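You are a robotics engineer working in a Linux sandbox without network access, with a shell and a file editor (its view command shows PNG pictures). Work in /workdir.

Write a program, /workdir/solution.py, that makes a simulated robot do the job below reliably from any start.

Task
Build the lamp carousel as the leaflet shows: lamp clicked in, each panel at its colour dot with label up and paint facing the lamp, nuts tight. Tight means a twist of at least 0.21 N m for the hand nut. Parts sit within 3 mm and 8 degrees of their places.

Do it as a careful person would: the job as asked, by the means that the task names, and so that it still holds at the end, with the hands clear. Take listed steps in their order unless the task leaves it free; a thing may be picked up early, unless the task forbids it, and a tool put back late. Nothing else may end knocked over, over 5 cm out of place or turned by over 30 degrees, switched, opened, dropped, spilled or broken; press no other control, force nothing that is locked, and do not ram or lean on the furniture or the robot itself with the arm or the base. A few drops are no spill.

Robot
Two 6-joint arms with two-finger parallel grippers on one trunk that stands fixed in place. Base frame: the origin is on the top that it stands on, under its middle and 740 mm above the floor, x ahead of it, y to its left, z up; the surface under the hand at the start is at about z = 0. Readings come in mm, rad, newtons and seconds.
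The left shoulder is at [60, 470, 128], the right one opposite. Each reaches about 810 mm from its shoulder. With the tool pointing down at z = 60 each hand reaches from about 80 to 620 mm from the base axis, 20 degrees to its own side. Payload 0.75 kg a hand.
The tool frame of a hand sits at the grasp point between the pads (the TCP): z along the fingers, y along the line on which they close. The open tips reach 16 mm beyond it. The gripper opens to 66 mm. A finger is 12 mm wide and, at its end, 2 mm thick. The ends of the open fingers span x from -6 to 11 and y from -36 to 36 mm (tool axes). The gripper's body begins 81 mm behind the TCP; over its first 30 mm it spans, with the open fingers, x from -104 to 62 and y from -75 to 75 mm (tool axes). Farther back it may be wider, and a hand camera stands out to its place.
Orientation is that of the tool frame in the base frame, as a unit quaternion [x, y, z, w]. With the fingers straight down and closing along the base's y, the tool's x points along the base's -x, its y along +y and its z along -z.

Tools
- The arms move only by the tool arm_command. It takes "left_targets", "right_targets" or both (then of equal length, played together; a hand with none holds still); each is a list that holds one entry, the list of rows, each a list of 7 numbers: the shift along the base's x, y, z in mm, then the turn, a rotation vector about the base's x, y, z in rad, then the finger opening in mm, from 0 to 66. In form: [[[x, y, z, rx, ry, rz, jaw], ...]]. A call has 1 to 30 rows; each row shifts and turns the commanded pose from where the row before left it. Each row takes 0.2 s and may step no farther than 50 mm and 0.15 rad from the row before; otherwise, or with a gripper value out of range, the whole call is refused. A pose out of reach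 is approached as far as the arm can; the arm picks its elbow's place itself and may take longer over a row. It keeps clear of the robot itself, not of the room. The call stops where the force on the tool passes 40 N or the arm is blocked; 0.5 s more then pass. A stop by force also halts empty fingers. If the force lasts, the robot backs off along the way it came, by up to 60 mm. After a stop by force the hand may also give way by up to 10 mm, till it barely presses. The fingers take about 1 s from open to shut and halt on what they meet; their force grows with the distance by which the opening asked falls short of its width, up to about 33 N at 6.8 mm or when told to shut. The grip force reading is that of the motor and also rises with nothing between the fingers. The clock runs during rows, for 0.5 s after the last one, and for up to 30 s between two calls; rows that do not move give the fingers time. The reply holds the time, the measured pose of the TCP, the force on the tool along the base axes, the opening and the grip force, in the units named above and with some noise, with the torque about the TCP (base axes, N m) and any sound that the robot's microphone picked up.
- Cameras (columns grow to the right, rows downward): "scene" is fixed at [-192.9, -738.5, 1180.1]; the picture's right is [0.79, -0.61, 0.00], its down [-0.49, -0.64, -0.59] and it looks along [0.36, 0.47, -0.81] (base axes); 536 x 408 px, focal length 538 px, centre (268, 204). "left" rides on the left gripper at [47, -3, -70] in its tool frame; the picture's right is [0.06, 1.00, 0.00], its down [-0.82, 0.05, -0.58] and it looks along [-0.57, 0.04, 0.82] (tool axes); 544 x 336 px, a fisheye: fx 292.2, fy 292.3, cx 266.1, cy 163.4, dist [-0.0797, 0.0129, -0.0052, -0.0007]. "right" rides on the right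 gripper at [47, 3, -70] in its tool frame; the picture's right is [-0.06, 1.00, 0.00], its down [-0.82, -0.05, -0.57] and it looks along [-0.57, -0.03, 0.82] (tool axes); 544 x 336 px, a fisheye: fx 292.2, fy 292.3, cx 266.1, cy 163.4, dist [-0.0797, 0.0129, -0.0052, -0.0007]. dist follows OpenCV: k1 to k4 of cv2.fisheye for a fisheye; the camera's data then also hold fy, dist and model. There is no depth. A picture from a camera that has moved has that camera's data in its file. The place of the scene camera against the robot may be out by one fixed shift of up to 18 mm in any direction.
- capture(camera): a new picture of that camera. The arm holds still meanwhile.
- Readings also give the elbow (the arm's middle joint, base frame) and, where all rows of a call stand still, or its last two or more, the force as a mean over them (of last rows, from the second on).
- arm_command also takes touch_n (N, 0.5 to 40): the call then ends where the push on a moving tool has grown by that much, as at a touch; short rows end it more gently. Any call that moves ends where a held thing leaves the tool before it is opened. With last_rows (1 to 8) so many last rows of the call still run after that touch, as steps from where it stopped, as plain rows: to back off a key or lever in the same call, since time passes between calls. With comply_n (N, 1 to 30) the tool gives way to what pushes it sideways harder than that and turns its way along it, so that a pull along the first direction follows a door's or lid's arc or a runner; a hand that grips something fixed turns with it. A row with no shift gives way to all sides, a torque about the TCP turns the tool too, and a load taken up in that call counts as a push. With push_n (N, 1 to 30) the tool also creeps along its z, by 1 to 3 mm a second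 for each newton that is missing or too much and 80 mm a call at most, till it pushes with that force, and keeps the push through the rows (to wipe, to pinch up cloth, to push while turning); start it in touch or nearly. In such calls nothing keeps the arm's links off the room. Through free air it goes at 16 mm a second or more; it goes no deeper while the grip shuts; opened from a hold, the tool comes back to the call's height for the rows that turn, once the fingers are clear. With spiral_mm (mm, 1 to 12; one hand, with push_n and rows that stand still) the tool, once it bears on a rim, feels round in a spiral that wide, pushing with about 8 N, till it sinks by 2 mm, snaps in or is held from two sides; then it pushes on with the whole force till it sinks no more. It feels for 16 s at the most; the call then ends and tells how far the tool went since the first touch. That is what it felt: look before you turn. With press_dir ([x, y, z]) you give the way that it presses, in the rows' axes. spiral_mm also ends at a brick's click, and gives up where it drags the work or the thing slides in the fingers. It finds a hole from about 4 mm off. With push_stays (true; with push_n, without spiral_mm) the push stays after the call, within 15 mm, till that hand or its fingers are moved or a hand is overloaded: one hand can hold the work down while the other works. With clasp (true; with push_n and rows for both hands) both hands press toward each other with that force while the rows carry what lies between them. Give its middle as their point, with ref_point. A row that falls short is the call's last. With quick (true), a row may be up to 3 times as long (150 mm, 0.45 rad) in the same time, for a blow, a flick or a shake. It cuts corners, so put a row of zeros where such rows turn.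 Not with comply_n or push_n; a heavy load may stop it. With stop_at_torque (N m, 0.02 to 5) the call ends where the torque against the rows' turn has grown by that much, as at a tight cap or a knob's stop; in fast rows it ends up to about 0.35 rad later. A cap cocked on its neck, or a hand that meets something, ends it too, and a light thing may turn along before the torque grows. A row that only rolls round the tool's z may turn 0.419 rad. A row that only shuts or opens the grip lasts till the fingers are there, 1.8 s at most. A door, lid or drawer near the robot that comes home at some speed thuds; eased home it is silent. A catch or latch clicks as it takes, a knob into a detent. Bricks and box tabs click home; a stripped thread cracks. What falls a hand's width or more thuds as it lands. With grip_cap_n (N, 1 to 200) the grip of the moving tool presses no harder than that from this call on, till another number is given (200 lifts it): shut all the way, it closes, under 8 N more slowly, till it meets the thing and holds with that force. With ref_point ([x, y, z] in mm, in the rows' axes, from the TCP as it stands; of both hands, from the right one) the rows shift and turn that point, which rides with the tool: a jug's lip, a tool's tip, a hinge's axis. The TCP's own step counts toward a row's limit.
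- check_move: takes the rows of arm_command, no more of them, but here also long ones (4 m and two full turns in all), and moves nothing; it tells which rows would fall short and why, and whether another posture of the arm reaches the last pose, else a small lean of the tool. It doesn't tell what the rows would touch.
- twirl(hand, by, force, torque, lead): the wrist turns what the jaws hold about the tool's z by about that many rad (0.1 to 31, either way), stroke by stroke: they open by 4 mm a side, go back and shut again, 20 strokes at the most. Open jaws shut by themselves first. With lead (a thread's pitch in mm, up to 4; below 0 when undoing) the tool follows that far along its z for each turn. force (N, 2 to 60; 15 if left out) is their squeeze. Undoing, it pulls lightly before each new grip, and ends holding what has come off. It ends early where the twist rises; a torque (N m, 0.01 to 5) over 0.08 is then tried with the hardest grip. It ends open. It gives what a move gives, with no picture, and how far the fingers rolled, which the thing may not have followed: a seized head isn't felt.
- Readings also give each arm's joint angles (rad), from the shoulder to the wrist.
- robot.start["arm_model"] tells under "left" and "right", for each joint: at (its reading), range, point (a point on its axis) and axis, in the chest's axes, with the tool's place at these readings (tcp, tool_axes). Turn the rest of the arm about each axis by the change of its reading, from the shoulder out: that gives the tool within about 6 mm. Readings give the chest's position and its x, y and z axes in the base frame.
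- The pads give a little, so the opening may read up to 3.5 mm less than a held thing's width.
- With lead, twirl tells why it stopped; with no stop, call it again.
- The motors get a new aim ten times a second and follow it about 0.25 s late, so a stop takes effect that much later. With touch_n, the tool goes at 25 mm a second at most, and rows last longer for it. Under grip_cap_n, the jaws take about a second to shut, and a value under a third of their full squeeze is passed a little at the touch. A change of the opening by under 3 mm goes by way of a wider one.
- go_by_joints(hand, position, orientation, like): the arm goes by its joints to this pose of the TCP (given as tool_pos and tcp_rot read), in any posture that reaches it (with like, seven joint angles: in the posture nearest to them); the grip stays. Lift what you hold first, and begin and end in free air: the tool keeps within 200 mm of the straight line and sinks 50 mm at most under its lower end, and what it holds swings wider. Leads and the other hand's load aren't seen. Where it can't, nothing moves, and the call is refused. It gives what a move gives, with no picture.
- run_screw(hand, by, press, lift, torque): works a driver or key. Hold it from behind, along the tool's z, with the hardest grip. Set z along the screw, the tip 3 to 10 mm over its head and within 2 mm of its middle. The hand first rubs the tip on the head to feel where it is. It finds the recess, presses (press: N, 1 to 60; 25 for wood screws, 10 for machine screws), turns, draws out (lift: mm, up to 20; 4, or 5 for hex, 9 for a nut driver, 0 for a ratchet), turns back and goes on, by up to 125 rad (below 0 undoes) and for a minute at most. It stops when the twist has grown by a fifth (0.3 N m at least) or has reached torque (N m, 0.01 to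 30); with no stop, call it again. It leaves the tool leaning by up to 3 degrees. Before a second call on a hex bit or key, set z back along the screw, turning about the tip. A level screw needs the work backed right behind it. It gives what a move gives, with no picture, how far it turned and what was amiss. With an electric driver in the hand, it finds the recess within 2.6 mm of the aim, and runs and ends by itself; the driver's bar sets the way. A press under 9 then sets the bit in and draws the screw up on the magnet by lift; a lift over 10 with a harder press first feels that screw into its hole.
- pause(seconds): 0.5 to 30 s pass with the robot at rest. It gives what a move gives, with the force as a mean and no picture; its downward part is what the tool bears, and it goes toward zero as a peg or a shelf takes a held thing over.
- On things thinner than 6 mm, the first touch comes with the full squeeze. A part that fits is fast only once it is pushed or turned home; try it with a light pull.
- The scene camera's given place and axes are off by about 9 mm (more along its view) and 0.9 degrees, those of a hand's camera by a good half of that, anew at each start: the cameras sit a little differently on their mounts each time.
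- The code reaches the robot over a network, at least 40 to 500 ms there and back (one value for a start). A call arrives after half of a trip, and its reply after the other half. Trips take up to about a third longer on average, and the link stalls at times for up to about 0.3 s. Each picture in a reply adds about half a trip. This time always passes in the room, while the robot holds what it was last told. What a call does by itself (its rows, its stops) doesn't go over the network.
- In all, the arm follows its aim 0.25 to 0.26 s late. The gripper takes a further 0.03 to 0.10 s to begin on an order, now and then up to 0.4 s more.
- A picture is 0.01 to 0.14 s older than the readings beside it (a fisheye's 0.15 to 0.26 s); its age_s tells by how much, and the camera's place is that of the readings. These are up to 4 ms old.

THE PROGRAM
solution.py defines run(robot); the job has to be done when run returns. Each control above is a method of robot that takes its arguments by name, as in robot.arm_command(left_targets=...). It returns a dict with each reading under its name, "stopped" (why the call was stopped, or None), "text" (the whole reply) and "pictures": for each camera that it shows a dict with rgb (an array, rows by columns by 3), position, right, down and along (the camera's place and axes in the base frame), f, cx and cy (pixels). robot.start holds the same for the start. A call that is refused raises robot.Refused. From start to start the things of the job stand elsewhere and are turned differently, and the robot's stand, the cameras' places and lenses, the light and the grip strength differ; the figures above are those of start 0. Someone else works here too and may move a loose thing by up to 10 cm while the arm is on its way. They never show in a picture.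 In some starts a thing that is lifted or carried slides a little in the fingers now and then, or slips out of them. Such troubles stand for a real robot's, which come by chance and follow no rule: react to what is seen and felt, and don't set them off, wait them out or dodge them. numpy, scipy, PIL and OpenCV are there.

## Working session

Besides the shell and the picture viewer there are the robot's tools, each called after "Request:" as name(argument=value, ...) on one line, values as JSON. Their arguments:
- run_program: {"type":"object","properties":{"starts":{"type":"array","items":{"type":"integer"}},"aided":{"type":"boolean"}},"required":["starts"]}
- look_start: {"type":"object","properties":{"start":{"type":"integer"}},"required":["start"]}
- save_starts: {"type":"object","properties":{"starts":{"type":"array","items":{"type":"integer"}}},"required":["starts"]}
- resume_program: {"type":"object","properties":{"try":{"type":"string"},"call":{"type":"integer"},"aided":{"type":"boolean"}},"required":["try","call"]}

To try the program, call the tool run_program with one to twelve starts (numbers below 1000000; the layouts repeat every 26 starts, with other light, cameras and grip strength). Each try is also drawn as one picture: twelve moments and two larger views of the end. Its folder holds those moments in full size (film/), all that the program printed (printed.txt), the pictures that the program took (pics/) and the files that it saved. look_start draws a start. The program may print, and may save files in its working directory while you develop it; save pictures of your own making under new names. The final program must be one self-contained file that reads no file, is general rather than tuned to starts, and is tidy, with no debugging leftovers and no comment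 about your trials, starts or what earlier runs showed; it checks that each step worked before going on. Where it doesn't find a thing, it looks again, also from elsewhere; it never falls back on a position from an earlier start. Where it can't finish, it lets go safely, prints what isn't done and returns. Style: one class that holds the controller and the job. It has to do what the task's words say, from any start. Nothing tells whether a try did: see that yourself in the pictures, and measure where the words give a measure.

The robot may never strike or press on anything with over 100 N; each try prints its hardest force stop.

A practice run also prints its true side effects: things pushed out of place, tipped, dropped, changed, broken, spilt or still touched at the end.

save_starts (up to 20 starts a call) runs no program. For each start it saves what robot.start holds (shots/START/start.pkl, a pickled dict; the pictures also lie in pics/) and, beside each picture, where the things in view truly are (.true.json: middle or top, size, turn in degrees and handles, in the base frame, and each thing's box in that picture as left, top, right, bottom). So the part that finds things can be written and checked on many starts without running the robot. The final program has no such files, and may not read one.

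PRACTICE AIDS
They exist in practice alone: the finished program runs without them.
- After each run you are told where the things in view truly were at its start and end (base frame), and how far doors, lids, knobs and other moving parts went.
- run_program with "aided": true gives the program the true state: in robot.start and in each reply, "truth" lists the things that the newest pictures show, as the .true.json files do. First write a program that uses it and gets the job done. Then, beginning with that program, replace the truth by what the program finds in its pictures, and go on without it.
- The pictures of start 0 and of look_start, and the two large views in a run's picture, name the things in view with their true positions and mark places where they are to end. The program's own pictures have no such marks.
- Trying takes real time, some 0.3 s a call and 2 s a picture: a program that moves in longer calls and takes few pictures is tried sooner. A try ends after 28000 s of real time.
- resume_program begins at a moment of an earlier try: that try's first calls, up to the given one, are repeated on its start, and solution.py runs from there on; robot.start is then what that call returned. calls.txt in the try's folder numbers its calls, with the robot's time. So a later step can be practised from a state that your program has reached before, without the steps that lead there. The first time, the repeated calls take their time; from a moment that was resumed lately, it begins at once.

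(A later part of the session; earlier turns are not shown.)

```bash
cd /workdir; cat src/d_core.py
```

```text
class Builder:
    """Keeps track of the arms and the parts, moves the arms, and does the job."""

    def __init__(self, robot):
        self.robot, self.rng = robot, np.random.default_rng(0)
        self.cov, self.things, self.arms = np.zeros((0, 0)), [], {}
        self.walls, self.base, self.stand, self.move, self.reply = UNSEEN_WALLS, None, None, None, robot.start
        self.clicked, self.fell_at, self.unseen, self.idling, self.misfits, self.to_do = False, None, 0, [], [], list(STEPS)
        for side in SHOULDER:
            tool = self.tool_reading(robot.start, side)
            joints = solve_joints(side, tool)[0]
            arm = self.arms[side] = Record(
                kind="hand", name=side, index=self.new_states(ARM_SIGMA), errors=np.zeros(24), joints=joints, command=tool,
                in_step=False, lag=np.zeros(6), opening=robot.start[side + "_width"], jaw=66.0, held=None, hold=None, mat=MAT,
                mount=inverse(tool) @ self.camera_reading(robot.start["pictures"][side]))
            arm.camera = Record(kind="camera", parent=arm, local=arm.mount, index=self.new_states(MOUNT_SIGMA))
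        self.left, self.right = self.arms.values()

    # ------------------------------------------------------------ what is believed

    def new_states(self, sigma):
        count = len(self.cov)
        self.cov = np.pad(self.cov, (0, len(sigma)))
        self.cov[count:, count:] = np.diag(np.square(sigma))
        return slice(count, len(self.cov))

    def add(self, kind, local, sigma, parent=None, name=None):
        thing = Record(kind=kind, name=name or kind, parent=parent, local=local, index=self.new_states(sigma))
        self.things.append(thing)
        return thing

    def assume(self, thing, parent, local, sigma):
        """Forgets what was known of a thing's pose and gives it a new one."""
        thing.parent, thing.local = parent, local
        self.cov[thing.index] = self.cov[:, thing.index] = 0
        self.loosen(thing, spread(*sigma))

    def loosen(self, thing, doubt):
        self.cov[thing.index, thing.index] += doubt

    def attach(self, thing, parent):
        """Lets a thing ride with another one from now on."""
        frame, slopes = self.frame(thing), self.relative_slopes(thing, parent)
        thing.parent, thing.local = parent, inverse(self.frame(parent)) @ frame
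        self.cov[thing.index] = slopes @ self.cov
        self.cov[:, thing.index] = self.cov @ slopes.T

    def frame(self, thing):
        if thing is None:
            return np.eye(4)
        if thing.kind == "hand":
            return chain(thing.name, thing.joints, thing.errors)[-1]
        return self.frame(thing.parent) @ thing.local

    def relative(self, thing, other):
        return inverse(self.frame(other)) @ self.frame(thing)

    def slopes(self, thing):
        """How each error in the filter twists a thing, in the robot's base frame."""
        if thing is None:
            return np.zeros((6, len(self.cov)))
        if thing.kind == "hand":
            frames, out = chain(thing.name, thing.joints, thing.errors), self.slopes(None)
            out[:, thing.index] = np.hstack([adjoint(frames[0]), joint_twists(frames), adjoint(frames[2])[:, :3],
                                             adjoint(frames[3])[:, :3], adjoint(frames[7])])
            return out
        out = self.slopes(thing.parent)
        out[:, thing.index] += adjoint(self.frame(thing))
        return out

    def relative_slopes(self, thing, other):
        return adjoint(inverse(self.frame(thing))) @ (self.slopes(thing) - self.slopes(other))

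    def doubt(self, thing, other):
        """The covariance of a thing's pose against another's, in the thing's axes."""
        slopes = self.relative_slopes(thing, other)
        out = slopes @ self.cov @ slopes.T
        return (out + out.T) / 2 + np.diag(np.repeat([0.1, 0.001], 3) ** 2)

    def correct(self, thing, other, twist, news):
        """Takes in a finding, with information news, that has moved a thing by this twist against another."""
        prior, goal = self.doubt(thing, other), self.relative(thing, other) @ from_twist(twist)
        gain = np.linalg.solve(prior, self.relative_slopes(thing, other) @ self.cov).T
        for share in (1, 0.7):
            change = gain @ to_twist(inverse(self.relative(thing, other)) @ goal) * share
            for arm in self.arms.values():
                arm.errors = arm.errors + change[arm.index]
            for each in self.things + [self.left.camera, self.right.camera]:
                each.local = each.local @ from_twist(change[each.index])
            if length(twist[3:]) < 0.01:
                break
        self.cov -= gain @ (prior - np.linalg.inv(np.linalg.inv(prior) + news)) @ gain.T
        self.cov = (self.cov + self.cov.T) / 2

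    def constrain(self, thing, other, twist, slopes, sigma):
        """Takes in that these measures of a thing's twist against another should come out as those of the twist given."""
        weighted = np.atleast_2d(slopes) / np.reshape(sigma, (-1, 1))
        news = weighted.T @ weighted
        self.correct(thing, other, np.linalg.solve(np.linalg.inv(self.doubt(thing, other)) + news, news @ twist), news)

    def solids(self, skip=(), cameras=False):
        """Everything that takes up room, in the base frame; for cameras, everything that hides something."""
        out = [] if cameras else ROBOT_SOLIDS + self.walls
        for thing in self.things:
            if not any(thing is each for each in skip):
                out += placed(self.frame(thing), SOLIDS[thing.kind])
        for arm in self.arms.values():
            if not any(arm is each for each in skip):
                frames = chain(arm.name, arm.joints, arm.errors)
                out += placed(frames[7], hand_solids(arm.opening) + finger_solids(arm.opening)) + placed(frames[3], [drum(48, -40, 340)])
        return out

    # ------------------------------------------------------------ seeing

    @staticmethod
    def camera_reading(picture):
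        axes = np.array([picture["right"], picture["down"], picture["along"]]).T
        return pose(Rotation.from_matrix(axes).as_matrix(), picture["position"])

    def snap(self, arm):
        """A picture from a hand's camera, with the fingers masked."""
        picture = self.robot.capture(camera=arm.name)["pictures"][arm.name]
        arm.joints = solve_joints(arm.name, self.camera_reading(picture) @ inverse(arm.mount))[0]
        return self.prepare(arm, picture)

    def prepare(self, arm, picture):
        arm.mat = mat_colour(picture["rgb"], arm.mat)
        shot = develop(picture, arm.mat)
        shot.arm, shot.joints = arm, [each.joints for each in self.arms.values()]
        if arm.held is None and arm.opening > 15:
            self.see(shot, arm, 0.6)
        shot.free &= ~self.finger_mask(shot, arm.opening)
        if arm.opening > 60:
            arm.window = Record(lens=picture, free=shot.free)
        return shot

    def finger_mask(self, shot, opening):
        mask, back = np.zeros(shot.free.shape, np.uint8), inverse(shot.arm.camera.local)
        for side in (-1, 1):
            corners = np.array([(-28, 7.2, -55), (-11.3, 2.5, -9.5), (-2, 0, 16), (7.8, 0, 16), (7.8, 1.9, 16), (13.4, 14.1, -12), (17.5, 23.3, -33)])
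            outline = project(shot.lens, apply(back, (corners + opening / 2 * Y) * (1, side, 1)))
            border = shot.lens["cx"] + side * 400
            cv2.fillPoly(mask, [np.round(np.vstack([outline, (border, outline[-1, 1] - 28), (border, 500)])).astype(np.int32)], 1)
        return cv2.dilate(mask, np.ones((9, 9), np.uint8)) > 0

    def visible_edges(self, thing, camera, others):
        """The edges of a thing that a camera at this pose would have in its line of sight."""
        frame = self.frame(thing)
        eye = apply(inverse(frame), camera[:3, 3])
        edges = EDGES[thing.kind](eye)
        own = hidden(eye, edges[:, :3], SOLIDS[thing.kind], -2.2)
        return edges[~(own | hidden(camera[:3, 3], apply(frame, edges[:, :3]), others, 0.8))]

    def match(self, shot, thing, slack=0):
        """The best match of a thing's edges in a picture, or None if too little of it is in view."""
        camera = shot.arm.camera
        frame, prior = self.relative(thing, camera), self.doubt(thing, camera) + slack
        if thing.kind == "hand":
            edges = finger_edges(thing.opening)
        else:
            edges = self.visible_edges(thing, self.frame(camera), self.solids((thing, shot.arm), cameras=True))
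        edges = edges[in_view(shot, project(shot.lens, apply(frame, edges[:, :3])))]
        if len(edges) < 12:
            return None
        tries = [fine_match(shot, edges, frame, prior, twist, (3, 2, 2)) for twist in rough_matches(shot, edges, frame, prior, self.rng)]
        best = max(tries, key=lambda found: found.score)
        best.edges = edges
        return best

    def see(self, shot, thing, least=0.5, slack=None):
        """Corrects the filter by a thing in a picture, allowing for the slack if it fits much better so.

        Tells whether it was found, or None if too little of it is in view.
        """
        found = self.match(shot, thing)
        if found is None:
            return None
        if slack is not None and (found.share < 0.7 or found.surprise > 14):
            wider = self.match(shot, thing, slack)
            if wider.share > least + 0.05 and wider.surprise < 16 and wider.score > found.score + 7:
                self.loosen(thing, slack)
                found = wider
        if found.share < least or found.surprise > 30:
            return False if len(found.edges) > 25 else None
        self.correct(thing, shot.arm.camera, found.twist, found.news)
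        return True

    # ------------------------------------------------------------ moving

    @staticmethod
    def tool_reading(reply, side):
        return pose(Rotation.from_quat(reply[side + "_tcp_rot"]).as_matrix(), reply[side + "_tool_pos"])

    def read(self, reply):
        self.reply = reply
        self.clicked |= any(sound in str(reply.get("heard")) for sound in ("snap", "click"))
        for arm in self.arms.values():
            arm.opening = reply[arm.name + "_width"]
            self.set_joints(arm, solve_joints(arm.name, self.tool_reading(reply, arm.name))[0])

    def set_joints(self, arm, joints):
        """The farther an arm has moved, the less is known of its remaining error."""
        travel, arm.joints = length((joints - arm.joints) * (1.5, 1.5, 1, 1, 1, 0.4)), joints
        if travel > 0.004:
            keep, drift = np.exp(-0.02 - travel / 0.6), slice(arm.index.start + DRIFT.start, arm.index.stop)
            arm.errors[DRIFT] *= keep
            self.cov[drift] *= keep
            self.cov[:, drift] *= keep
            self.cov[drift, drift] += np.diag(ARM_SIGMA[DRIFT] ** 2) * (1 - keep ** 2)

    def send(self, arm, commands, free=True, **options):
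        """Commands a hand through these poses. In free air the outcome teaches how the joints lag."""
        rows = []
        for command in commands:
            last = rows[-1] if rows else arm.command
            twist = to_twist(inverse(last) @ within_reach(arm.name, command))
            count = 1 + int(max(length(twist[:3]) / 48, length(twist[3:]) / 0.145))
            rows += [last @ from_twist(twist * (k + 1) / count) for k in range(count)]
        for first in range(0, len(rows), 30):
            path, steps = [arm.command], []
            for row in rows[first:first + 30]:
                # The robot adds up rounded steps, so the same is done here.
                way = (row - path[-1])[:3, 3].round(1)
                turn = Rotation.from_matrix(row[:3, :3] @ path[-1][:3, :3].T).as_rotvec(degrees=True).round(2) * DEG
                path.append(pose(Rotation.from_rotvec(turn).as_matrix() @ path[-1][:3, :3], path[-1][:3, 3] + way))
                steps.append([*way.tolist(), *turn.tolist(), arm.jaw])
            before, arm.command = arm.joints, path[-1]
            self.read(self.robot.arm_command(**{arm.name + "_targets": [steps]}, **options))
            if self.reply["stopped"] or any("out of reach" in key for key in self.reply):
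                self.lose_commands()
                raise RuntimeError(f"the {arm.name} arm stopped: {self.reply['stopped'] or 'out of reach'}")
            self.learn_lag(arm, before, solve_joints(arm.name, np.array(path))[0], np.array(steps)[:, 3:6].any(), free)

    def learn_lag(self, arm, joints, aims, turned, free):
        """Each joint trails its aim by its sag and its friction; what that doesn't explain is kept for the next short move."""
        sag, friction = trailing(arm.name, aims)
        arm.lag = arm.lag * (0 if turned else 0.83)
        for rest, width in zip(aims[1:] - sag[1:] - arm.lag, friction[1:]):
            joints = np.clip(joints, rest - width, rest + width)
        arm.lag += 0.6 * free * (joints - arm.joints)

    def lose_commands(self):
        """After a stop the robot's commands are the poses that it measured then, which are only roughly known."""
        for arm in self.arms.values():
            arm.command, arm.in_step = chain(arm.name, arm.joints + 0.5 * trailing(arm.name, arm.joints)[0])[-1], False

    def regain_command(self, arm):
        """Gives the robot its command as a whole pose, so that it is known again. The hand has to be in free air."""
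        try:
            self.read(self.robot.go_by_joints(hand=arm.name, position=arm.command[:3, 3].tolist(),
                                              orientation=Rotation.from_matrix(arm.command[:3, :3]).as_quat().tolist()))
        except self.robot.Refused:
            return
        arm.in_step = not self.reply["stopped"]

    def slide(self, arm, way, point=(0, 0, 0), pace=12.0, free=True):
        """Shifts a point of the tool frame along a straight line."""
        count = max(2, int(np.ceil(length(way) / pace)))
        self.trace(arm, np.outer(np.arange(1, count + 1) / count, way), point, free)

    def trace(self, arm, offsets, point, free):
        """Leads a point of the tool frame through these offsets, without turning, making up for the joints' friction."""
        command, joints, commands = arm.command, arm.joints, []
        for target in apply(self.frame(arm), point) + offsets:
            frames = chain(arm.name, joints, arm.errors)
            place, twists = apply(frames[-1], point), joint_twists(frames)
            effect = twists[:3] + np.cross(twists[3:].T, place).T
            step, (sag, friction) = target - place, trailing(arm.name, joints)
            for _ in range(2):
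                command = pose(place=step) @ command
                aims = solve_joints(arm.name, pose(place=np.vstack([np.zeros(3), 0.01 * np.eye(3)])) @ command)[0]
                rest, slope = aims[0] - sag - 0.83 * arm.lag - joints, (aims[1:] - aims[0]).T / 0.01
                step = np.zeros(3)
                for _ in range(60):
                    lead = rest + slope @ step
                    change = lead - np.clip(lead, -friction, friction)
                    miss = target - place - effect @ change
                    if miss @ miss < 0.1 ** 2:
                        break
                    step = np.clip(step + 0.7 * miss, -20, 20)
            command, joints = pose(place=step) @ command, joints + change
            commands.append(command)
        self.send(arm, commands + [command], free)

    def push(self, arm, way, pace=3.0):
        """Shifts only the command, so that the arm presses with about a newton for each mm that it can't follow."""
        count = max(1, int(np.ceil(length(way) / pace)))
        self.send(arm, [pose(place=way * (k + 1) / count) @ arm.command for k in range(count)], free=False)

    def settle(self, arm, goal, point=(0, 0, 0), within=0.5, tries=5):
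        """Brings a point of the tool frame to a place. The height counts less."""
        for _ in range(tries):
            miss = goal - apply(self.frame(arm), point)
            if length(miss * (1, 1, 0.3)) < within:
                break
            self.slide(arm, miss, point)

    def set_jaw(self, arm, jaw, force=200):
        arm.jaw = float(np.clip(jaw, 0, 66))
        self.send(arm, [arm.command], free=False, grip_cap_n=force)

    def joints_for(self, arm, tools):
        """The joint readings at which the hand truly has these poses, and how far from its limits the arm is then."""
        guess = tools
        for _ in range(3):
            joints = solve_joints(arm.name, guess)[0]
            guess = tools @ inverse(chain(arm.name, joints, arm.errors)[-1]) @ chain(arm.name, joints)[-1]
        joints, stretch = solve_joints(arm.name, guess)
        return joints, np.minimum(stretch - 4, 100 * np.minimum(joints - JOINT_LOW, JOINT_HIGH - joints).min(-1))

    def room(self, arm, joints, solids, opening=None, load=None):
        """The least gap between a hand, with its forearm and the balls that it carries, and the solids."""
        opening = max(arm.jaw, arm.opening * bool(arm.held)) if opening is None else opening
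        own = np.vstack([finger_balls(opening), balls(hand_solids(opening))] + ([] if load is None else [load]))
        frames = chain(arm.name, joints, arm.errors)
        centres = np.concatenate([apply(frames[7], own[:, :3]), apply(frames[3], np.outer((150, 200, 250, 300), Z))], -2)
        return clearance(centres, np.r_[own[:, 3], [45] * 4], solids)

    def travel(self, arm, tool, optional=False):
        """Takes a hand to a pose through free air, around whatever is in the way. Tells whether there was a way."""
        if not arm.in_step and self.room(arm, arm.joints, self.solids((arm, arm.held))) > 15:
            self.regain_command(arm)
        goal, margin = self.joints_for(arm, tool)
        path = self.route(arm, arm.joints, goal) if margin > -3 else None
        if path is None:
            if optional:
                return False
            raise RuntimeError(f"the {arm.name} arm has no free way")
        steps = []
        for a, b in zip(path, path[1:]):
            fine = np.linspace(a, b, 60)
            tools = chain(arm.name, fine)[-1]
            turns = Rotation.from_matrix(tools[1:, :3, :3] @ np.swapaxes(tools[:-1, :3, :3], 1, 2)).magnitude()
            effort = np.r_[0, np.cumsum(np.maximum(length(np.diff(tools[:, :3, 3], axis=0)) / 30, turns / 0.1))] + np.arange(60) * 1e-6
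            count = int(effort[-1]) + 3
            done = np.cumsum(np.minimum(1, (np.minimum(np.arange(count), np.arange(count)[::-1]) + 1) / 2.5))
            leg = np.interp(done / done[-1] * effort[-1], effort, np.linspace(0, 1, 60))[:, None] * (b - a) + a
            sag, friction = trailing(arm.name, leg)
            steps.append(leg + sag + friction * np.clip((b - a) / 0.004, -1, 1))
        self.send(arm, chain(arm.name, np.vstack(steps + [steps[-1][-1:]]))[-1])
        return True

    def route(self, arm, start, goal):
        """A chain of free straight legs in joint space, found by growing a tree of legs from each end."""
        solids = self.solids((arm, arm.held))
        load = balls(placed(arm.held.local, SOLIDS[arm.held.kind])) if arm.held else None
        ends, weights = np.array([start, goal]), np.array([550, 500, 400, 250, 250, 90])
        end_tools, end_room = chain(arm.name, ends, arm.errors)[-1], self.room(arm, ends, solids, load=load)

        def free_share(a, b):
            """How much of a leg keeps the margin, which is narrower near the ends."""
            shares = np.linspace(0, 1, int(length((a - b) * weights) / 9) + 3)[1:]
            for part in np.array_split(shares, 1 + len(shares) // 16):
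                joints = a + part[:, None] * (b - a)
                tools = chain(arm.name, joints, arm.errors)[-1]
                away = length((tools[:, None, :3, 3] - end_tools[:, :3, 3]) * (1, 1, 0.15))
                need = np.minimum(margin, (end_room - 1.5 + margin / 130 * away).min(1))
                clear = (self.room(arm, joints, solids, load=load) > need) & (steepness(tools) > -0.1)
                if not clear.all():
                    return max(part[clear.argmin()] - 2 * shares[0], 0)
            return 1

        def grow(tree, target):
            path = min(tree, key=lambda each: length((each[-1] - target) * weights))
            share = free_share(path[-1], target)
            if share > 0:
                path = path + [path[-1] + share * (target - path[-1])]
                tree.append(path)
            return path, share

        def shortened(path):
            for k in range(len(path) - 2, 0, -1):
                if free_share(path[k - 1], path[k + 1]) == 1:
                    del path[k]
            return path

        for margin, count in ((22, 80), (12, 160), (6, 400)):
            if free_share(start, goal) == 1:
                return ends
            trees = [[start]], [[goal]]
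            for k, target in enumerate(self.waypoints(arm, ends, count)):
                path = grow(trees[k % 2], target)[0]
                rest, share = grow(trees[1 - k % 2], path[-1])
                if share == 1:
                    path = shortened(shortened(path + rest[-2::-1]))
                    return path[::-1] if k % 2 else path
        return None

    def waypoints(self, arm, ends, count):
        """Postures to try on the way: above and behind each of the two ends in turn, then random ones."""
        lifts = [shift(0, 0, up) @ chain(arm.name, ends)[-1] @ shift(0, 0, -back) for up, back in ((30, 0), (70, 0), (120, 0), (0, 60), (170, 0))]
        share, size = np.clip(self.rng.uniform(-0.7, 1.7, (count, 1)), 0, 1), self.rng.uniform(0.2, 1, (count, 1))
        tools = chain(arm.name, ends[0] + share * (ends[1] - ends[0]))[-1]
        inward = unit((SHOULDER[arm.name] - tools[:, :3, 3]) * (1, 1, 0))
        offsets = size * (self.rng.normal(size=(count, 3)) * 70 + 190 * Z + inward * self.rng.uniform(-40, 200, (count, 1)))
        joints = solve_joints(arm.name, np.vstack([*lifts, pose(place=offsets) @ tools]))[0]
        joints[-count:] += size * self.rng.normal(size=(count, 6)) * (0, 0, 0, 0.2, 0.25, 0.3)
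        return np.clip(joints, np.maximum(JOINT_LOW, (-9, -9, 0.55, -9, -9, -9)), JOINT_HIGH)
```

```bash
cd /workdir; cat src/e_hands.py
```

```text
    # ------------------------------------------------------------ choosing grips and views

    def other(self, arm):
        return self.right if arm is self.left else self.left

    def merit(self, arm, tools, rise, opening, solids):
        """How comfortable each tool pose is, also when drawn back or raised; below zero it is of no use."""
        flat = tools.reshape(-1, 4, 4)
        joints, margin = self.joints_for(arm, np.array([flat, flat @ shift(0, 0, -HOVER), shift(0, 0, rise) @ flat]))
        margin, room = margin.min(0), np.zeros(len(flat))
        room[(margin > 0) & (steepness(flat) > 0)] = 12
        for postures in joints:
            good = np.flatnonzero(room > 1.5)
            if len(good):
                room[good] = np.minimum(room[good], self.room(arm, postures[good], solids, opening))
        out = np.sqrt(np.clip(margin / 30, 0, 1)) * (abs(room) / 12) ** 0.7 * (1 - 0.03 * joints[0, :, 5] ** 2) * (1 - 0.1 * joints[0, :, 3] ** 2)
        for side, tool in self.misfits:
            out *= 1 - 0.8 * (side == arm.name) * np.exp(-(((flat - tool)[:, :3] * (2, 2, 2, 0.015)) ** 2).sum((1, 2)))
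        return np.where(room > 1.5, out, -1).reshape(tools.shape[:-2])

    def station_merit(self, arm, thing, frame, rise, options):
        """The merit of each grip, for each turn of a part that sits at this pose."""
        hold = HOLDS[thing.kind]
        solids = self.solids((thing, self.left, self.right))
        return self.merit(arm, frame @ hold.turns[:, None] @ options, rise + 8, min(hold.opening, hold.width + 10), solids)

    def plan(self, thing, seat, stops=(), least=0.25):
        """The next move that brings a part to a seat, by way of one of the stops if need be: merit, arm, grip and seat."""
        hold = HOLDS[thing.kind]
        lean = np.arccos(np.clip(-hold.grips[:, 2, 2], -1, 1))
        upright = np.cos(lean) ** 2 * np.where(hold.grips[:, 2, 0] > 0.01, 0.9, 1)

        def merits(place):
            return [self.station_merit(arm, thing, self.frame(place.parent) @ place.local, place.gates[0], hold.grips)
                    * np.exp(-(lean / place.lean) ** 2) for arm in self.arms.values()]

        def hop(start, end, place):
            moves = []
            for arm, here, there in zip(self.arms.values(), start, end):
                merit = np.maximum(here.max(0), 0) * np.maximum(there.max(0), 0) * upright
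                best = merit.argmax()
                moves.append(Record(merit=merit[best], arm=arm, grip=hold.turns[here[:, best].argmax()] @ hold.grips[best], seat=place))
            return max(moves, key=lambda move: move.merit)

        start, end = merits(seat_on(None, self.frame(thing), thing.seat.gates[0] + 10)), merits(seat)
        moves = [hop(start, end, seat)]
        for stop in stops if moves[0].merit < least else ():
            middle = merits(stop)
            moves.append(hop(start, middle, stop))
            moves[-1].merit = 0.6 * min(moves[-1].merit, hop(middle, end, seat).merit)
        return max(moves, key=lambda move: move.merit)

    def expected_news(self, arm, thing, camera, solids):
        """What a picture from this camera pose would tell about a thing."""
        edges, frame = self.visible_edges(thing, camera, solids), inverse(camera) @ self.frame(thing)
        edges = edges[in_view(arm.window, project(arm.window.lens, apply(frame, edges[:, :3])))]
        if len(edges) < 15:
            return np.zeros((6, 6))
        _, normals, slope = edge_geometry(arm.window, edges, frame)
        return edge_news(slope, normals, np.full(len(edges), 0.5), np.zeros(len(edges)))[0]

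    def viewpoints(self, arm, point, solids, near=140, far=280):
        """Tool poses in free air from which the camera has a point in view, the nearest first."""
        yaw, lean, off, aside, distance = self.rng.uniform((-np.pi, -0.2, 0.25, -0.2, near), (np.pi, 1.1, 0.65, 0.2, far), (500, 5)).T
        target = arm.camera.local[:3, 3] + distance[:, None] * unit(np.c_[-np.sin(off), aside, np.cos(off)])
        tools = pose(place=point) @ pointing(yaw, lean) @ pose(place=-target)
        joints, margin = self.joints_for(arm, tools)
        good = np.flatnonzero((margin > 8) & (abs(joints[:, 5]) < 2.2) & (abs(joints[:, 3]) < 1.6))
        good = good[self.room(arm, joints[good], solids, 66) > 24] if len(good) else good
        return tools[good[np.argsort(distance[good])]]

    def watch(self, arm, thing, anchor, room_for=()):
        """Takes a hand to where its camera tells most about the foot of a thing against another one."""
        frame, prior = self.frame(thing), self.doubt(thing, anchor) + np.diag(np.repeat([1, 0.01], 3) ** 2)
        tools = self.viewpoints(arm, frame[:3, 3], self.solids((arm,)) + list(room_for))
        tools = tools[np.unique((np.linspace(0, 1, 24, endpoint=False) ** 1.5 * len(tools)).astype(int))[:len(tools)]]
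        hiding = [self.solids((arm, each), cameras=True) for each in (thing, anchor)]
        carry, costs = adjoint(self.relative(anchor, thing)), []
        for tool in tools:
            own, frames = (self.expected_news(arm, each, tool @ arm.camera.local, solids) for each, solids in zip((thing, anchor), hiding))
            vague = np.diag(np.repeat([3, 0.02], 3) ** -2.0)
            noise = np.linalg.inv(own + 1e-4 * vague) + carry @ np.linalg.inv(frames + vague) @ carry.T
            left = prior - prior @ np.linalg.solve(prior + noise, prior)
            costs.append(np.diag(left) @ (1, 1, 0.3, 900, 900, 900 * (len(HOLDS[thing.kind].turns) < 24)))
        return any(self.visit(arm, tool) for tool in tools[np.argsort(costs)[:4]])

    def visit(self, arm, tool):
        """Takes a hand to a viewpoint and gets empty fingers out of the picture. Tells whether there was a way."""
        arrived = self.travel(arm, tool, optional=True)
        if arrived and arm.held is None and arm.jaw < 60:
            self.set_jaw(arm, 66)
        return arrived

    def park(self, arm):
        """Takes a hand back towards its own shoulder, high above the work."""
        side = np.sign(SHOULDER[arm.name][1])
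        tool = shift(250, side * 370, 290) @ pointing(-side * 0.5, 0)
        if length(self.frame(arm)[:3, 3] - tool[:3, 3]) > 20:
            self.travel(arm, tool)

    # ------------------------------------------------------------ taking and putting

    def servo(self, arm, goal, point, look, near, turn_within):
        """Moves and looks until a hand is near the pose that goal() gives, best of all at one point of its tool frame."""
        for step in range(5):
            tool = goal()
            miss = length((apply(tool, point) - apply(self.frame(arm), point)) * (1, 1, 0.4))
            if miss > 20 or step < 3 and length(to_twist(inverse(self.frame(arm)) @ tool)[3:]) > turn_within:
                self.travel(arm, tool)
            elif step and miss < near:
                return
            self.settle(arm, apply(tool, point), point, near / 2, 2)
            look()

    def locate(self, arm, thing):
        """Finds a thing in a new picture. It may have been shifted a little, or what it stands in may have."""
        shot = self.snap(arm)
        if thing.parent is None:
            found = self.see(shot, thing, 0.5, SHIFTED + (thing.kind == "nut") * spread(0, 0, 0, 0, 0, 0.25))
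        else:
            under, found = self.see(shot, thing.parent, 0.45, SHIFTED), self.see(shot, thing, 0.45)
            if not under and found is False:
                self.loosen(thing.parent, SHIFTED)
                found = self.see(shot, thing, 0.6)
            found = found or under
        if not found:
            raise RuntimeError(f"the {thing.name} isn't where it was")

    def approach(self, arm, thing, grip):
        """Brings the open fingers round a thing."""
        arm.jaw = float(HOLDS[thing.kind].opening)
        self.servo(arm, lambda: self.frame(thing) @ grip @ shift(0, 0, -HOVER), PINCH, lambda: self.locate(arm, thing), 8, 1.5 * DEG)
        for back, within in ((22, 3), (7, 2), (0, 0.8)):
            self.settle(arm, apply(self.frame(thing) @ grip, PINCH - back * Z), PINCH, within, 4)

    def shut_on(self, arm, thing, force):
        self.set_jaw(arm, 0, force)
        if not self.feels(arm, thing):
            raise RuntimeError(f"the fingers missed the {thing.name}")

    def take(self, arm, thing, grip):
        self.approach(arm, thing, grip)
        self.shut_on(arm, thing, HOLDS[thing.kind].force)
        self.grasped(arm, thing)
        self.settle(arm, apply(self.frame(arm), PINCH) + (thing.seat.gates[0] + 12) * Z, PINCH, 2, 2)
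        self.check_load(arm, self.snap(arm))

    @staticmethod
    def feels(arm, thing):
        width = HOLDS[thing.kind].width
        return max(width - 5, 0.8) < arm.opening < width + 3

    def grasped(self, arm, thing):
        """The fingers have centred a part between them, and turned it to lie along their pads."""
        arm.held = thing
        self.attach(thing, arm)
        pinch, across = apply(inverse(thing.local), PINCH), thing.local[1, :3]
        middle = pinch * (0, thing.kind == "panel", 1) + 85 * unit(pinch * (1, 1, 0)) * (thing.kind == "ring")
        self.loosen(thing, self.play(arm, 0.6, 1.5, 0.012, 0.03) + (thing.kind == "nut") * spread(1, 1, 1, 0, 0, 0.1))
        axes = [Z] + [np.cross(Z, unit(middle * (1, 1, 0)) if thing.kind == "ring" else X)] * (thing.kind in ("panel", "ring"))
        slopes = np.array([np.r_[across, np.cross(middle, across)]] + [np.r_[0, 0, 0, np.cross(axis, across)] for axis in axes])
        miss = np.array([apply(thing.local, middle)[1]] + [axis @ across for axis in axes])
        self.constrain(thing, arm, np.linalg.lstsq(slopes, -miss, rcond=None)[0], slopes, [0.25] + [0.003 if thing.kind == "panel" else 0.012] * len(axes))

    @staticmethod
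    def play(arm, along, across, pitch, roll):
        """Doubt about a held part: shifts along and across the pads, and turns within them and against them."""
        about, loose = adjoint(inverse(arm.held.local) @ pose(place=PINCH)), 0.15 if arm.held.kind == "panel" else 1
        return about @ spread(along, loose * across, along, loose * roll, pitch, loose * roll) @ about.T

    def check_load(self, arm, shot):
        """Finds the part that a hand holds in a picture; it may have slid or swung."""
        if not self.feels(arm, arm.held):
            raise RuntimeError(f"the {arm.held.name} has slipped out")
        self.loosen(arm.held, self.play(arm, 0.15, 0.1, 0.002, 0.001))
        if self.see(shot, arm.held, 0.45, self.play(arm, 3, 0.7, 0.05, 0.01)) is False:
            self.see(shot, arm.held, 0.5, self.play(arm, 4, 0.7, 0.25, 0.01))

    def look_over(self, arm, seat, lookers):
        """Finds a held part and what it is to go on in new pictures."""
        for looker in lookers:
            shot = self.snap(looker)
            if seat.parent is not None and self.see(shot, seat.parent, 0.45, SHIFTED) is False:
                raise RuntimeError(f"the {seat.parent.name} isn't where it was")
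            if seat.parent is not None and arm.held.kind == "nut":
                self.see(shot, *self.named("ring"))
            self.check_load(arm, shot)

    def put(self, arm, seat):
        """Lets the part in a hand down into a seat while the other hand watches. Returns its pose there."""
        thing, helper = arm.held, self.other(arm)
        merit = self.station_merit(arm, thing, self.frame(seat.parent) @ seat.local, seat.gates[0], inverse(thing.local)[None])
        local = seat.local @ HOLDS[thing.kind].turns[merit.argmax()]

        def goal(height):
            return self.frame(seat.parent) @ shift(0, 0, height) @ local @ inverse(thing.local)

        def aim(gate, views):
            for view in range(views):
                if view == 0 or np.linalg.eigvalsh(self.doubt(thing, seat.parent)[:2, :2])[-1] > 0.5 ** 2:
                    self.watch(helper, thing, seat.parent, placed(goal(0), SWEEP if thing.kind == "nut" else hand_solids(arm.opening)))
                    self.look_over(arm, seat, [helper])
            self.servo(arm, lambda: goal(gate + 5), thing.local[:3, 3], lambda: self.look_over(arm, seat, (arm, helper)), 2.5, DEG)

        self.travel(arm, goal(seat.gates[0] + 13))
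        self.look_over(arm, seat, [arm])
        if seat.parent is None:
            self.lower(arm, local, seat, 12, 0)
            return local
        for gate, end in zip(seat.gates, [height + 8 for height in seat.gates[1:]] + [0]):
            for attempt, feeler in enumerate(FEELERS):
                aim(gate, 2 if attempt == 0 else int(attempt % 3 == 2))
                aimed = local @ shift(*feeler, 0)
                self.settle(arm, apply(self.frame(seat.parent) @ aimed, (gate + 3) * Z), thing.local[:3, 3], 0.45)
                passed = self.lower(arm, aimed, seat, gate, end)
                if self.bites(arm) if thing.kind == "nut" else passed and (end or self.is_down(arm, aimed, seat)):
                    break
                self.loosen(thing, self.play(arm, 0.7, 0.2, 0.01, 0.003))
                self.slide(arm, (gate + 6 - self.height_over(thing, seat)) * Z, thing.local[:3, 3], free=False)
            else:
                raise RuntimeError(f"the {thing.name} doesn't go in")
        return local

    def height_over(self, thing, seat):
        return (inverse(seat.local) @ self.relative(thing, seat.parent))[2, 3]

    def lower(self, arm, local, seat, gate, end):
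        """Lets a part down past a gate, in steps so short that it only leans where it catches. Tells whether it got down."""
        thing = arm.held
        for height in [level for level in (gate - 3, gate - 8, gate - 17, gate - 45, gate - 85) if level > end + 2] + [end]:
            lever = 0.7 * (gate - height) * Z
            point = apply(thing.local, lever)
            for _ in range(2):
                self.slide(arm, apply(self.frame(seat.parent) @ local, lever + height * Z) - apply(self.frame(arm), point), point, 6, False)
                self.note("lower", height, to_twist(inverse(local) @ self.relative(thing, seat.parent)) * np.repeat([1, 1 / DEG], 3), self.reply[arm.name + "_contact_force"])
                if self.height_over(thing, seat) < height + (5 if height == gate - 3 else 3):
                    break
            else:
                return False
        return True

    def is_down(self, arm, local, seat):
        """Looks whether a part has truly gone down, and not just slid up in the fingers, and helps it on."""
        for _ in range(3):
            self.loosen(arm.held, self.play(arm, 0.7, 0.2, 0.005, 0.003))
            self.look_over(arm, seat, (arm, self.other(arm)))
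            self.note("down?", to_twist(inverse(local) @ self.relative(arm.held, seat.parent)) * np.repeat([1, 1 / DEG], 3))
            if self.height_over(arm.held, seat) < 3:
                return True
            if not self.lower(arm, local, seat, 0, 0):
                break
        return False

    def release(self, arm, seat, local):
        thing = arm.held
        self.set_jaw(arm, min(HOLDS[thing.kind].opening, HOLDS[thing.kind].width + 10))
        arm.held, thing.seat = None, seat
        self.assume(thing, seat.parent, local, (0.6, 0.6, 0.6, 0.01, 0.02, 0.015) if seat.parent else (2, 2, 0.02, 1e-4, 1e-4, 0.2 if thing.kind == "nut" else 0.03))
        self.slide(arm, -35 * self.frame(arm)[:3, 2], PINCH)

    # ------------------------------------------------------------ screwing

    def roll(self, arm, angle, down=0.0, lead=0.0):
        """Turns a hand about its own axis while it goes down and its joints' aims change by lead. Returns the wrist's twist."""
        start, shares = chain(arm.name, solve_joints(arm.name, arm.command)[0] + lead)[-1], np.linspace(0, 1, 2 + int(abs(angle) / 0.144))[1:]
        self.send(arm, start @ shift(0, 0, down * shares) @ spin(2, angle * shares), free=False)
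        self.note("roll", round(angle, 2), "T", self.reply[arm.name + "_torque"], "F", self.reply[arm.name + "_contact_force"], "w", arm.opening, "lag6", round(solve_joints(arm.name, arm.command)[0][5] - arm.joints[5], 3), "nut in tool", [apply(self.relative(each, arm), 11 * Z).round(1) for each in self.named("nut") if length(self.relative(each, arm)[:3, 3]) < 50])
        return -arm.command[:3, 2] @ self.reply[arm.name + "_torque"]

    def wrist_range(self, arm, limit):
        """The angles between which a hand that stands over the carousel can roll freely."""
        angles, now = np.linspace(-limit - 0.2, limit + 0.2, 25), np.clip(arm.joints[5], -limit, limit)
        room = self.room(arm, arm.joints + np.outer(angles - arm.joints[5], np.eye(6)[5]), self.solids((arm, arm.held, *self.family(self.base))))
        ends = angles[(room < 8) | (abs(angles) > limit + 0.1)]
        return max(ends[ends < now], default=now - 0.2) + 0.2, min(ends[ends > now], default=now + 0.2) - 0.2

    def bites(self, arm):
        """Gives a nut that rests on its rod a first turn, and tries with a light pull whether the thread holds it."""
        arm.held.turned = min(2.6, self.wrist_range(arm, 2.75)[1] - arm.joints[5])
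        self.roll(arm, arm.held.turned, 2.5)
        pressing, height = arm.command, self.frame(arm)[2, 3]
        self.slide(arm, 5 * Z, PINCH, free=False)
        self.note("PULL", round(self.frame(arm)[2, 3] - height, 1), self.reply[arm.name + "_contact_force"])
        if self.frame(arm)[2, 3] < height + 0.7:
            self.send(arm, [pressing @ shift(0, 0, -2.5)], free=False)
            return True
        self.roll(arm, -arm.held.turned)
        return False

    def regrip(self, arm, nut, wrist, force):
        """Lets go of a nut on its rod, turns the wrist back to an angle and grips the nut again."""
        self.set_jaw(arm, 38)
        self.roll(arm, wrist - arm.joints[5], 0, nut.eased)
        nut.eased = 0
        self.loosen(nut, spread(0, 0, 0.2, 0, 0, 0.15))
        self.locate(arm, nut)
        for _ in range(2):
            miss = apply(self.frame(nut), (11 + 7 * length(self.frame(arm)[:2, 2])) * Z) - apply(self.frame(arm), SPINDLE)
            if length(miss * (1, 1, 0.8)) > 1.8:
                self.slide(arm, miss, SPINDLE)
        self.shut_on(arm, nut, force)

    def turn_nut(self, arm, nut, angle):
        """Turns a nut with the big joints at ease, so that they give way to any side. Returns the twist."""
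        lead = (solve_joints(arm.name, arm.command)[0] - arm.joints - trailing(arm.name, arm.joints)[0]) * (1, 1, 1, 0, 0, 0)
        twist = self.roll(arm, angle, LEAD * angle * (nut.turned < RUN_DOWN), -lead)
        nut.eased += lead
        nut.turned += angle
        nut.local = nut.local @ spin(2, -angle)
        nut.local[2, 3] = THREAD_START - LEAD * min(nut.turned, RUN_DOWN)
        return twist

    def screw_down(self, arm, nut):
        """Runs a nut down with a light grip, then turns it on in short steps with the hardest one until it is tight."""
        self.park(self.other(arm))
        if length(self.relative(nut, arm)[:3, 3]) > 40:
            turns, grip = HOLDS["nut"].turns, self.move.grip
            self.approach(arm, nut, turns[self.station_merit(arm, nut, self.frame(nut), 10, grip[None]).argmax()] @ grip)
        (low, high), nut.eased = self.wrist_range(arm, 2.15), 0
        if high - low < 1:
            raise RuntimeError("the hand has no room to turn the nut")
        while nut.turned < RUN_DOWN - 0.5:
            angle = min(high - low, RUN_DOWN - 0.3 - nut.turned)
            self.regrip(arm, nut, np.clip(-angle / 2, low, high - angle), 20)
            self.idling.append(self.turn_nut(arm, nut, angle))
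        friction = np.median(self.idling)
        for _ in range(6):
            self.regrip(arm, nut, np.clip(-1.2, low, high - 1), 200)
            twists = [0]
            while arm.joints[5] < high and max(twists) < 1.6 * TIGHT and sum(np.array(twists) > 0.6 * TIGHT) < 6:
                twists.append(self.turn_nut(arm, nut, 0.25 if len(twists) < 5 or max(twists) > 0.3 * TIGHT else 0.5) - friction)
            self.note("TWISTS", np.round(twists, 2), "friction", round(friction, 3), "grip", self.reply[arm.name + "_gripper_force"])
            if np.mean(np.sort(twists)[-2:]) > 1.1 * TIGHT:
                break
        self.set_jaw(arm, 38)
        self.slide(arm, -35 * self.frame(arm)[:3, 2], PINCH)
        if max(twists) < TIGHT:
            raise RuntimeError("the nut doesn't get tight")
        self.loosen(nut, spread(0, 0, 0.2, 0, 0, 0.2))
        self.locate(arm, nut)
        self.real(nut)
```

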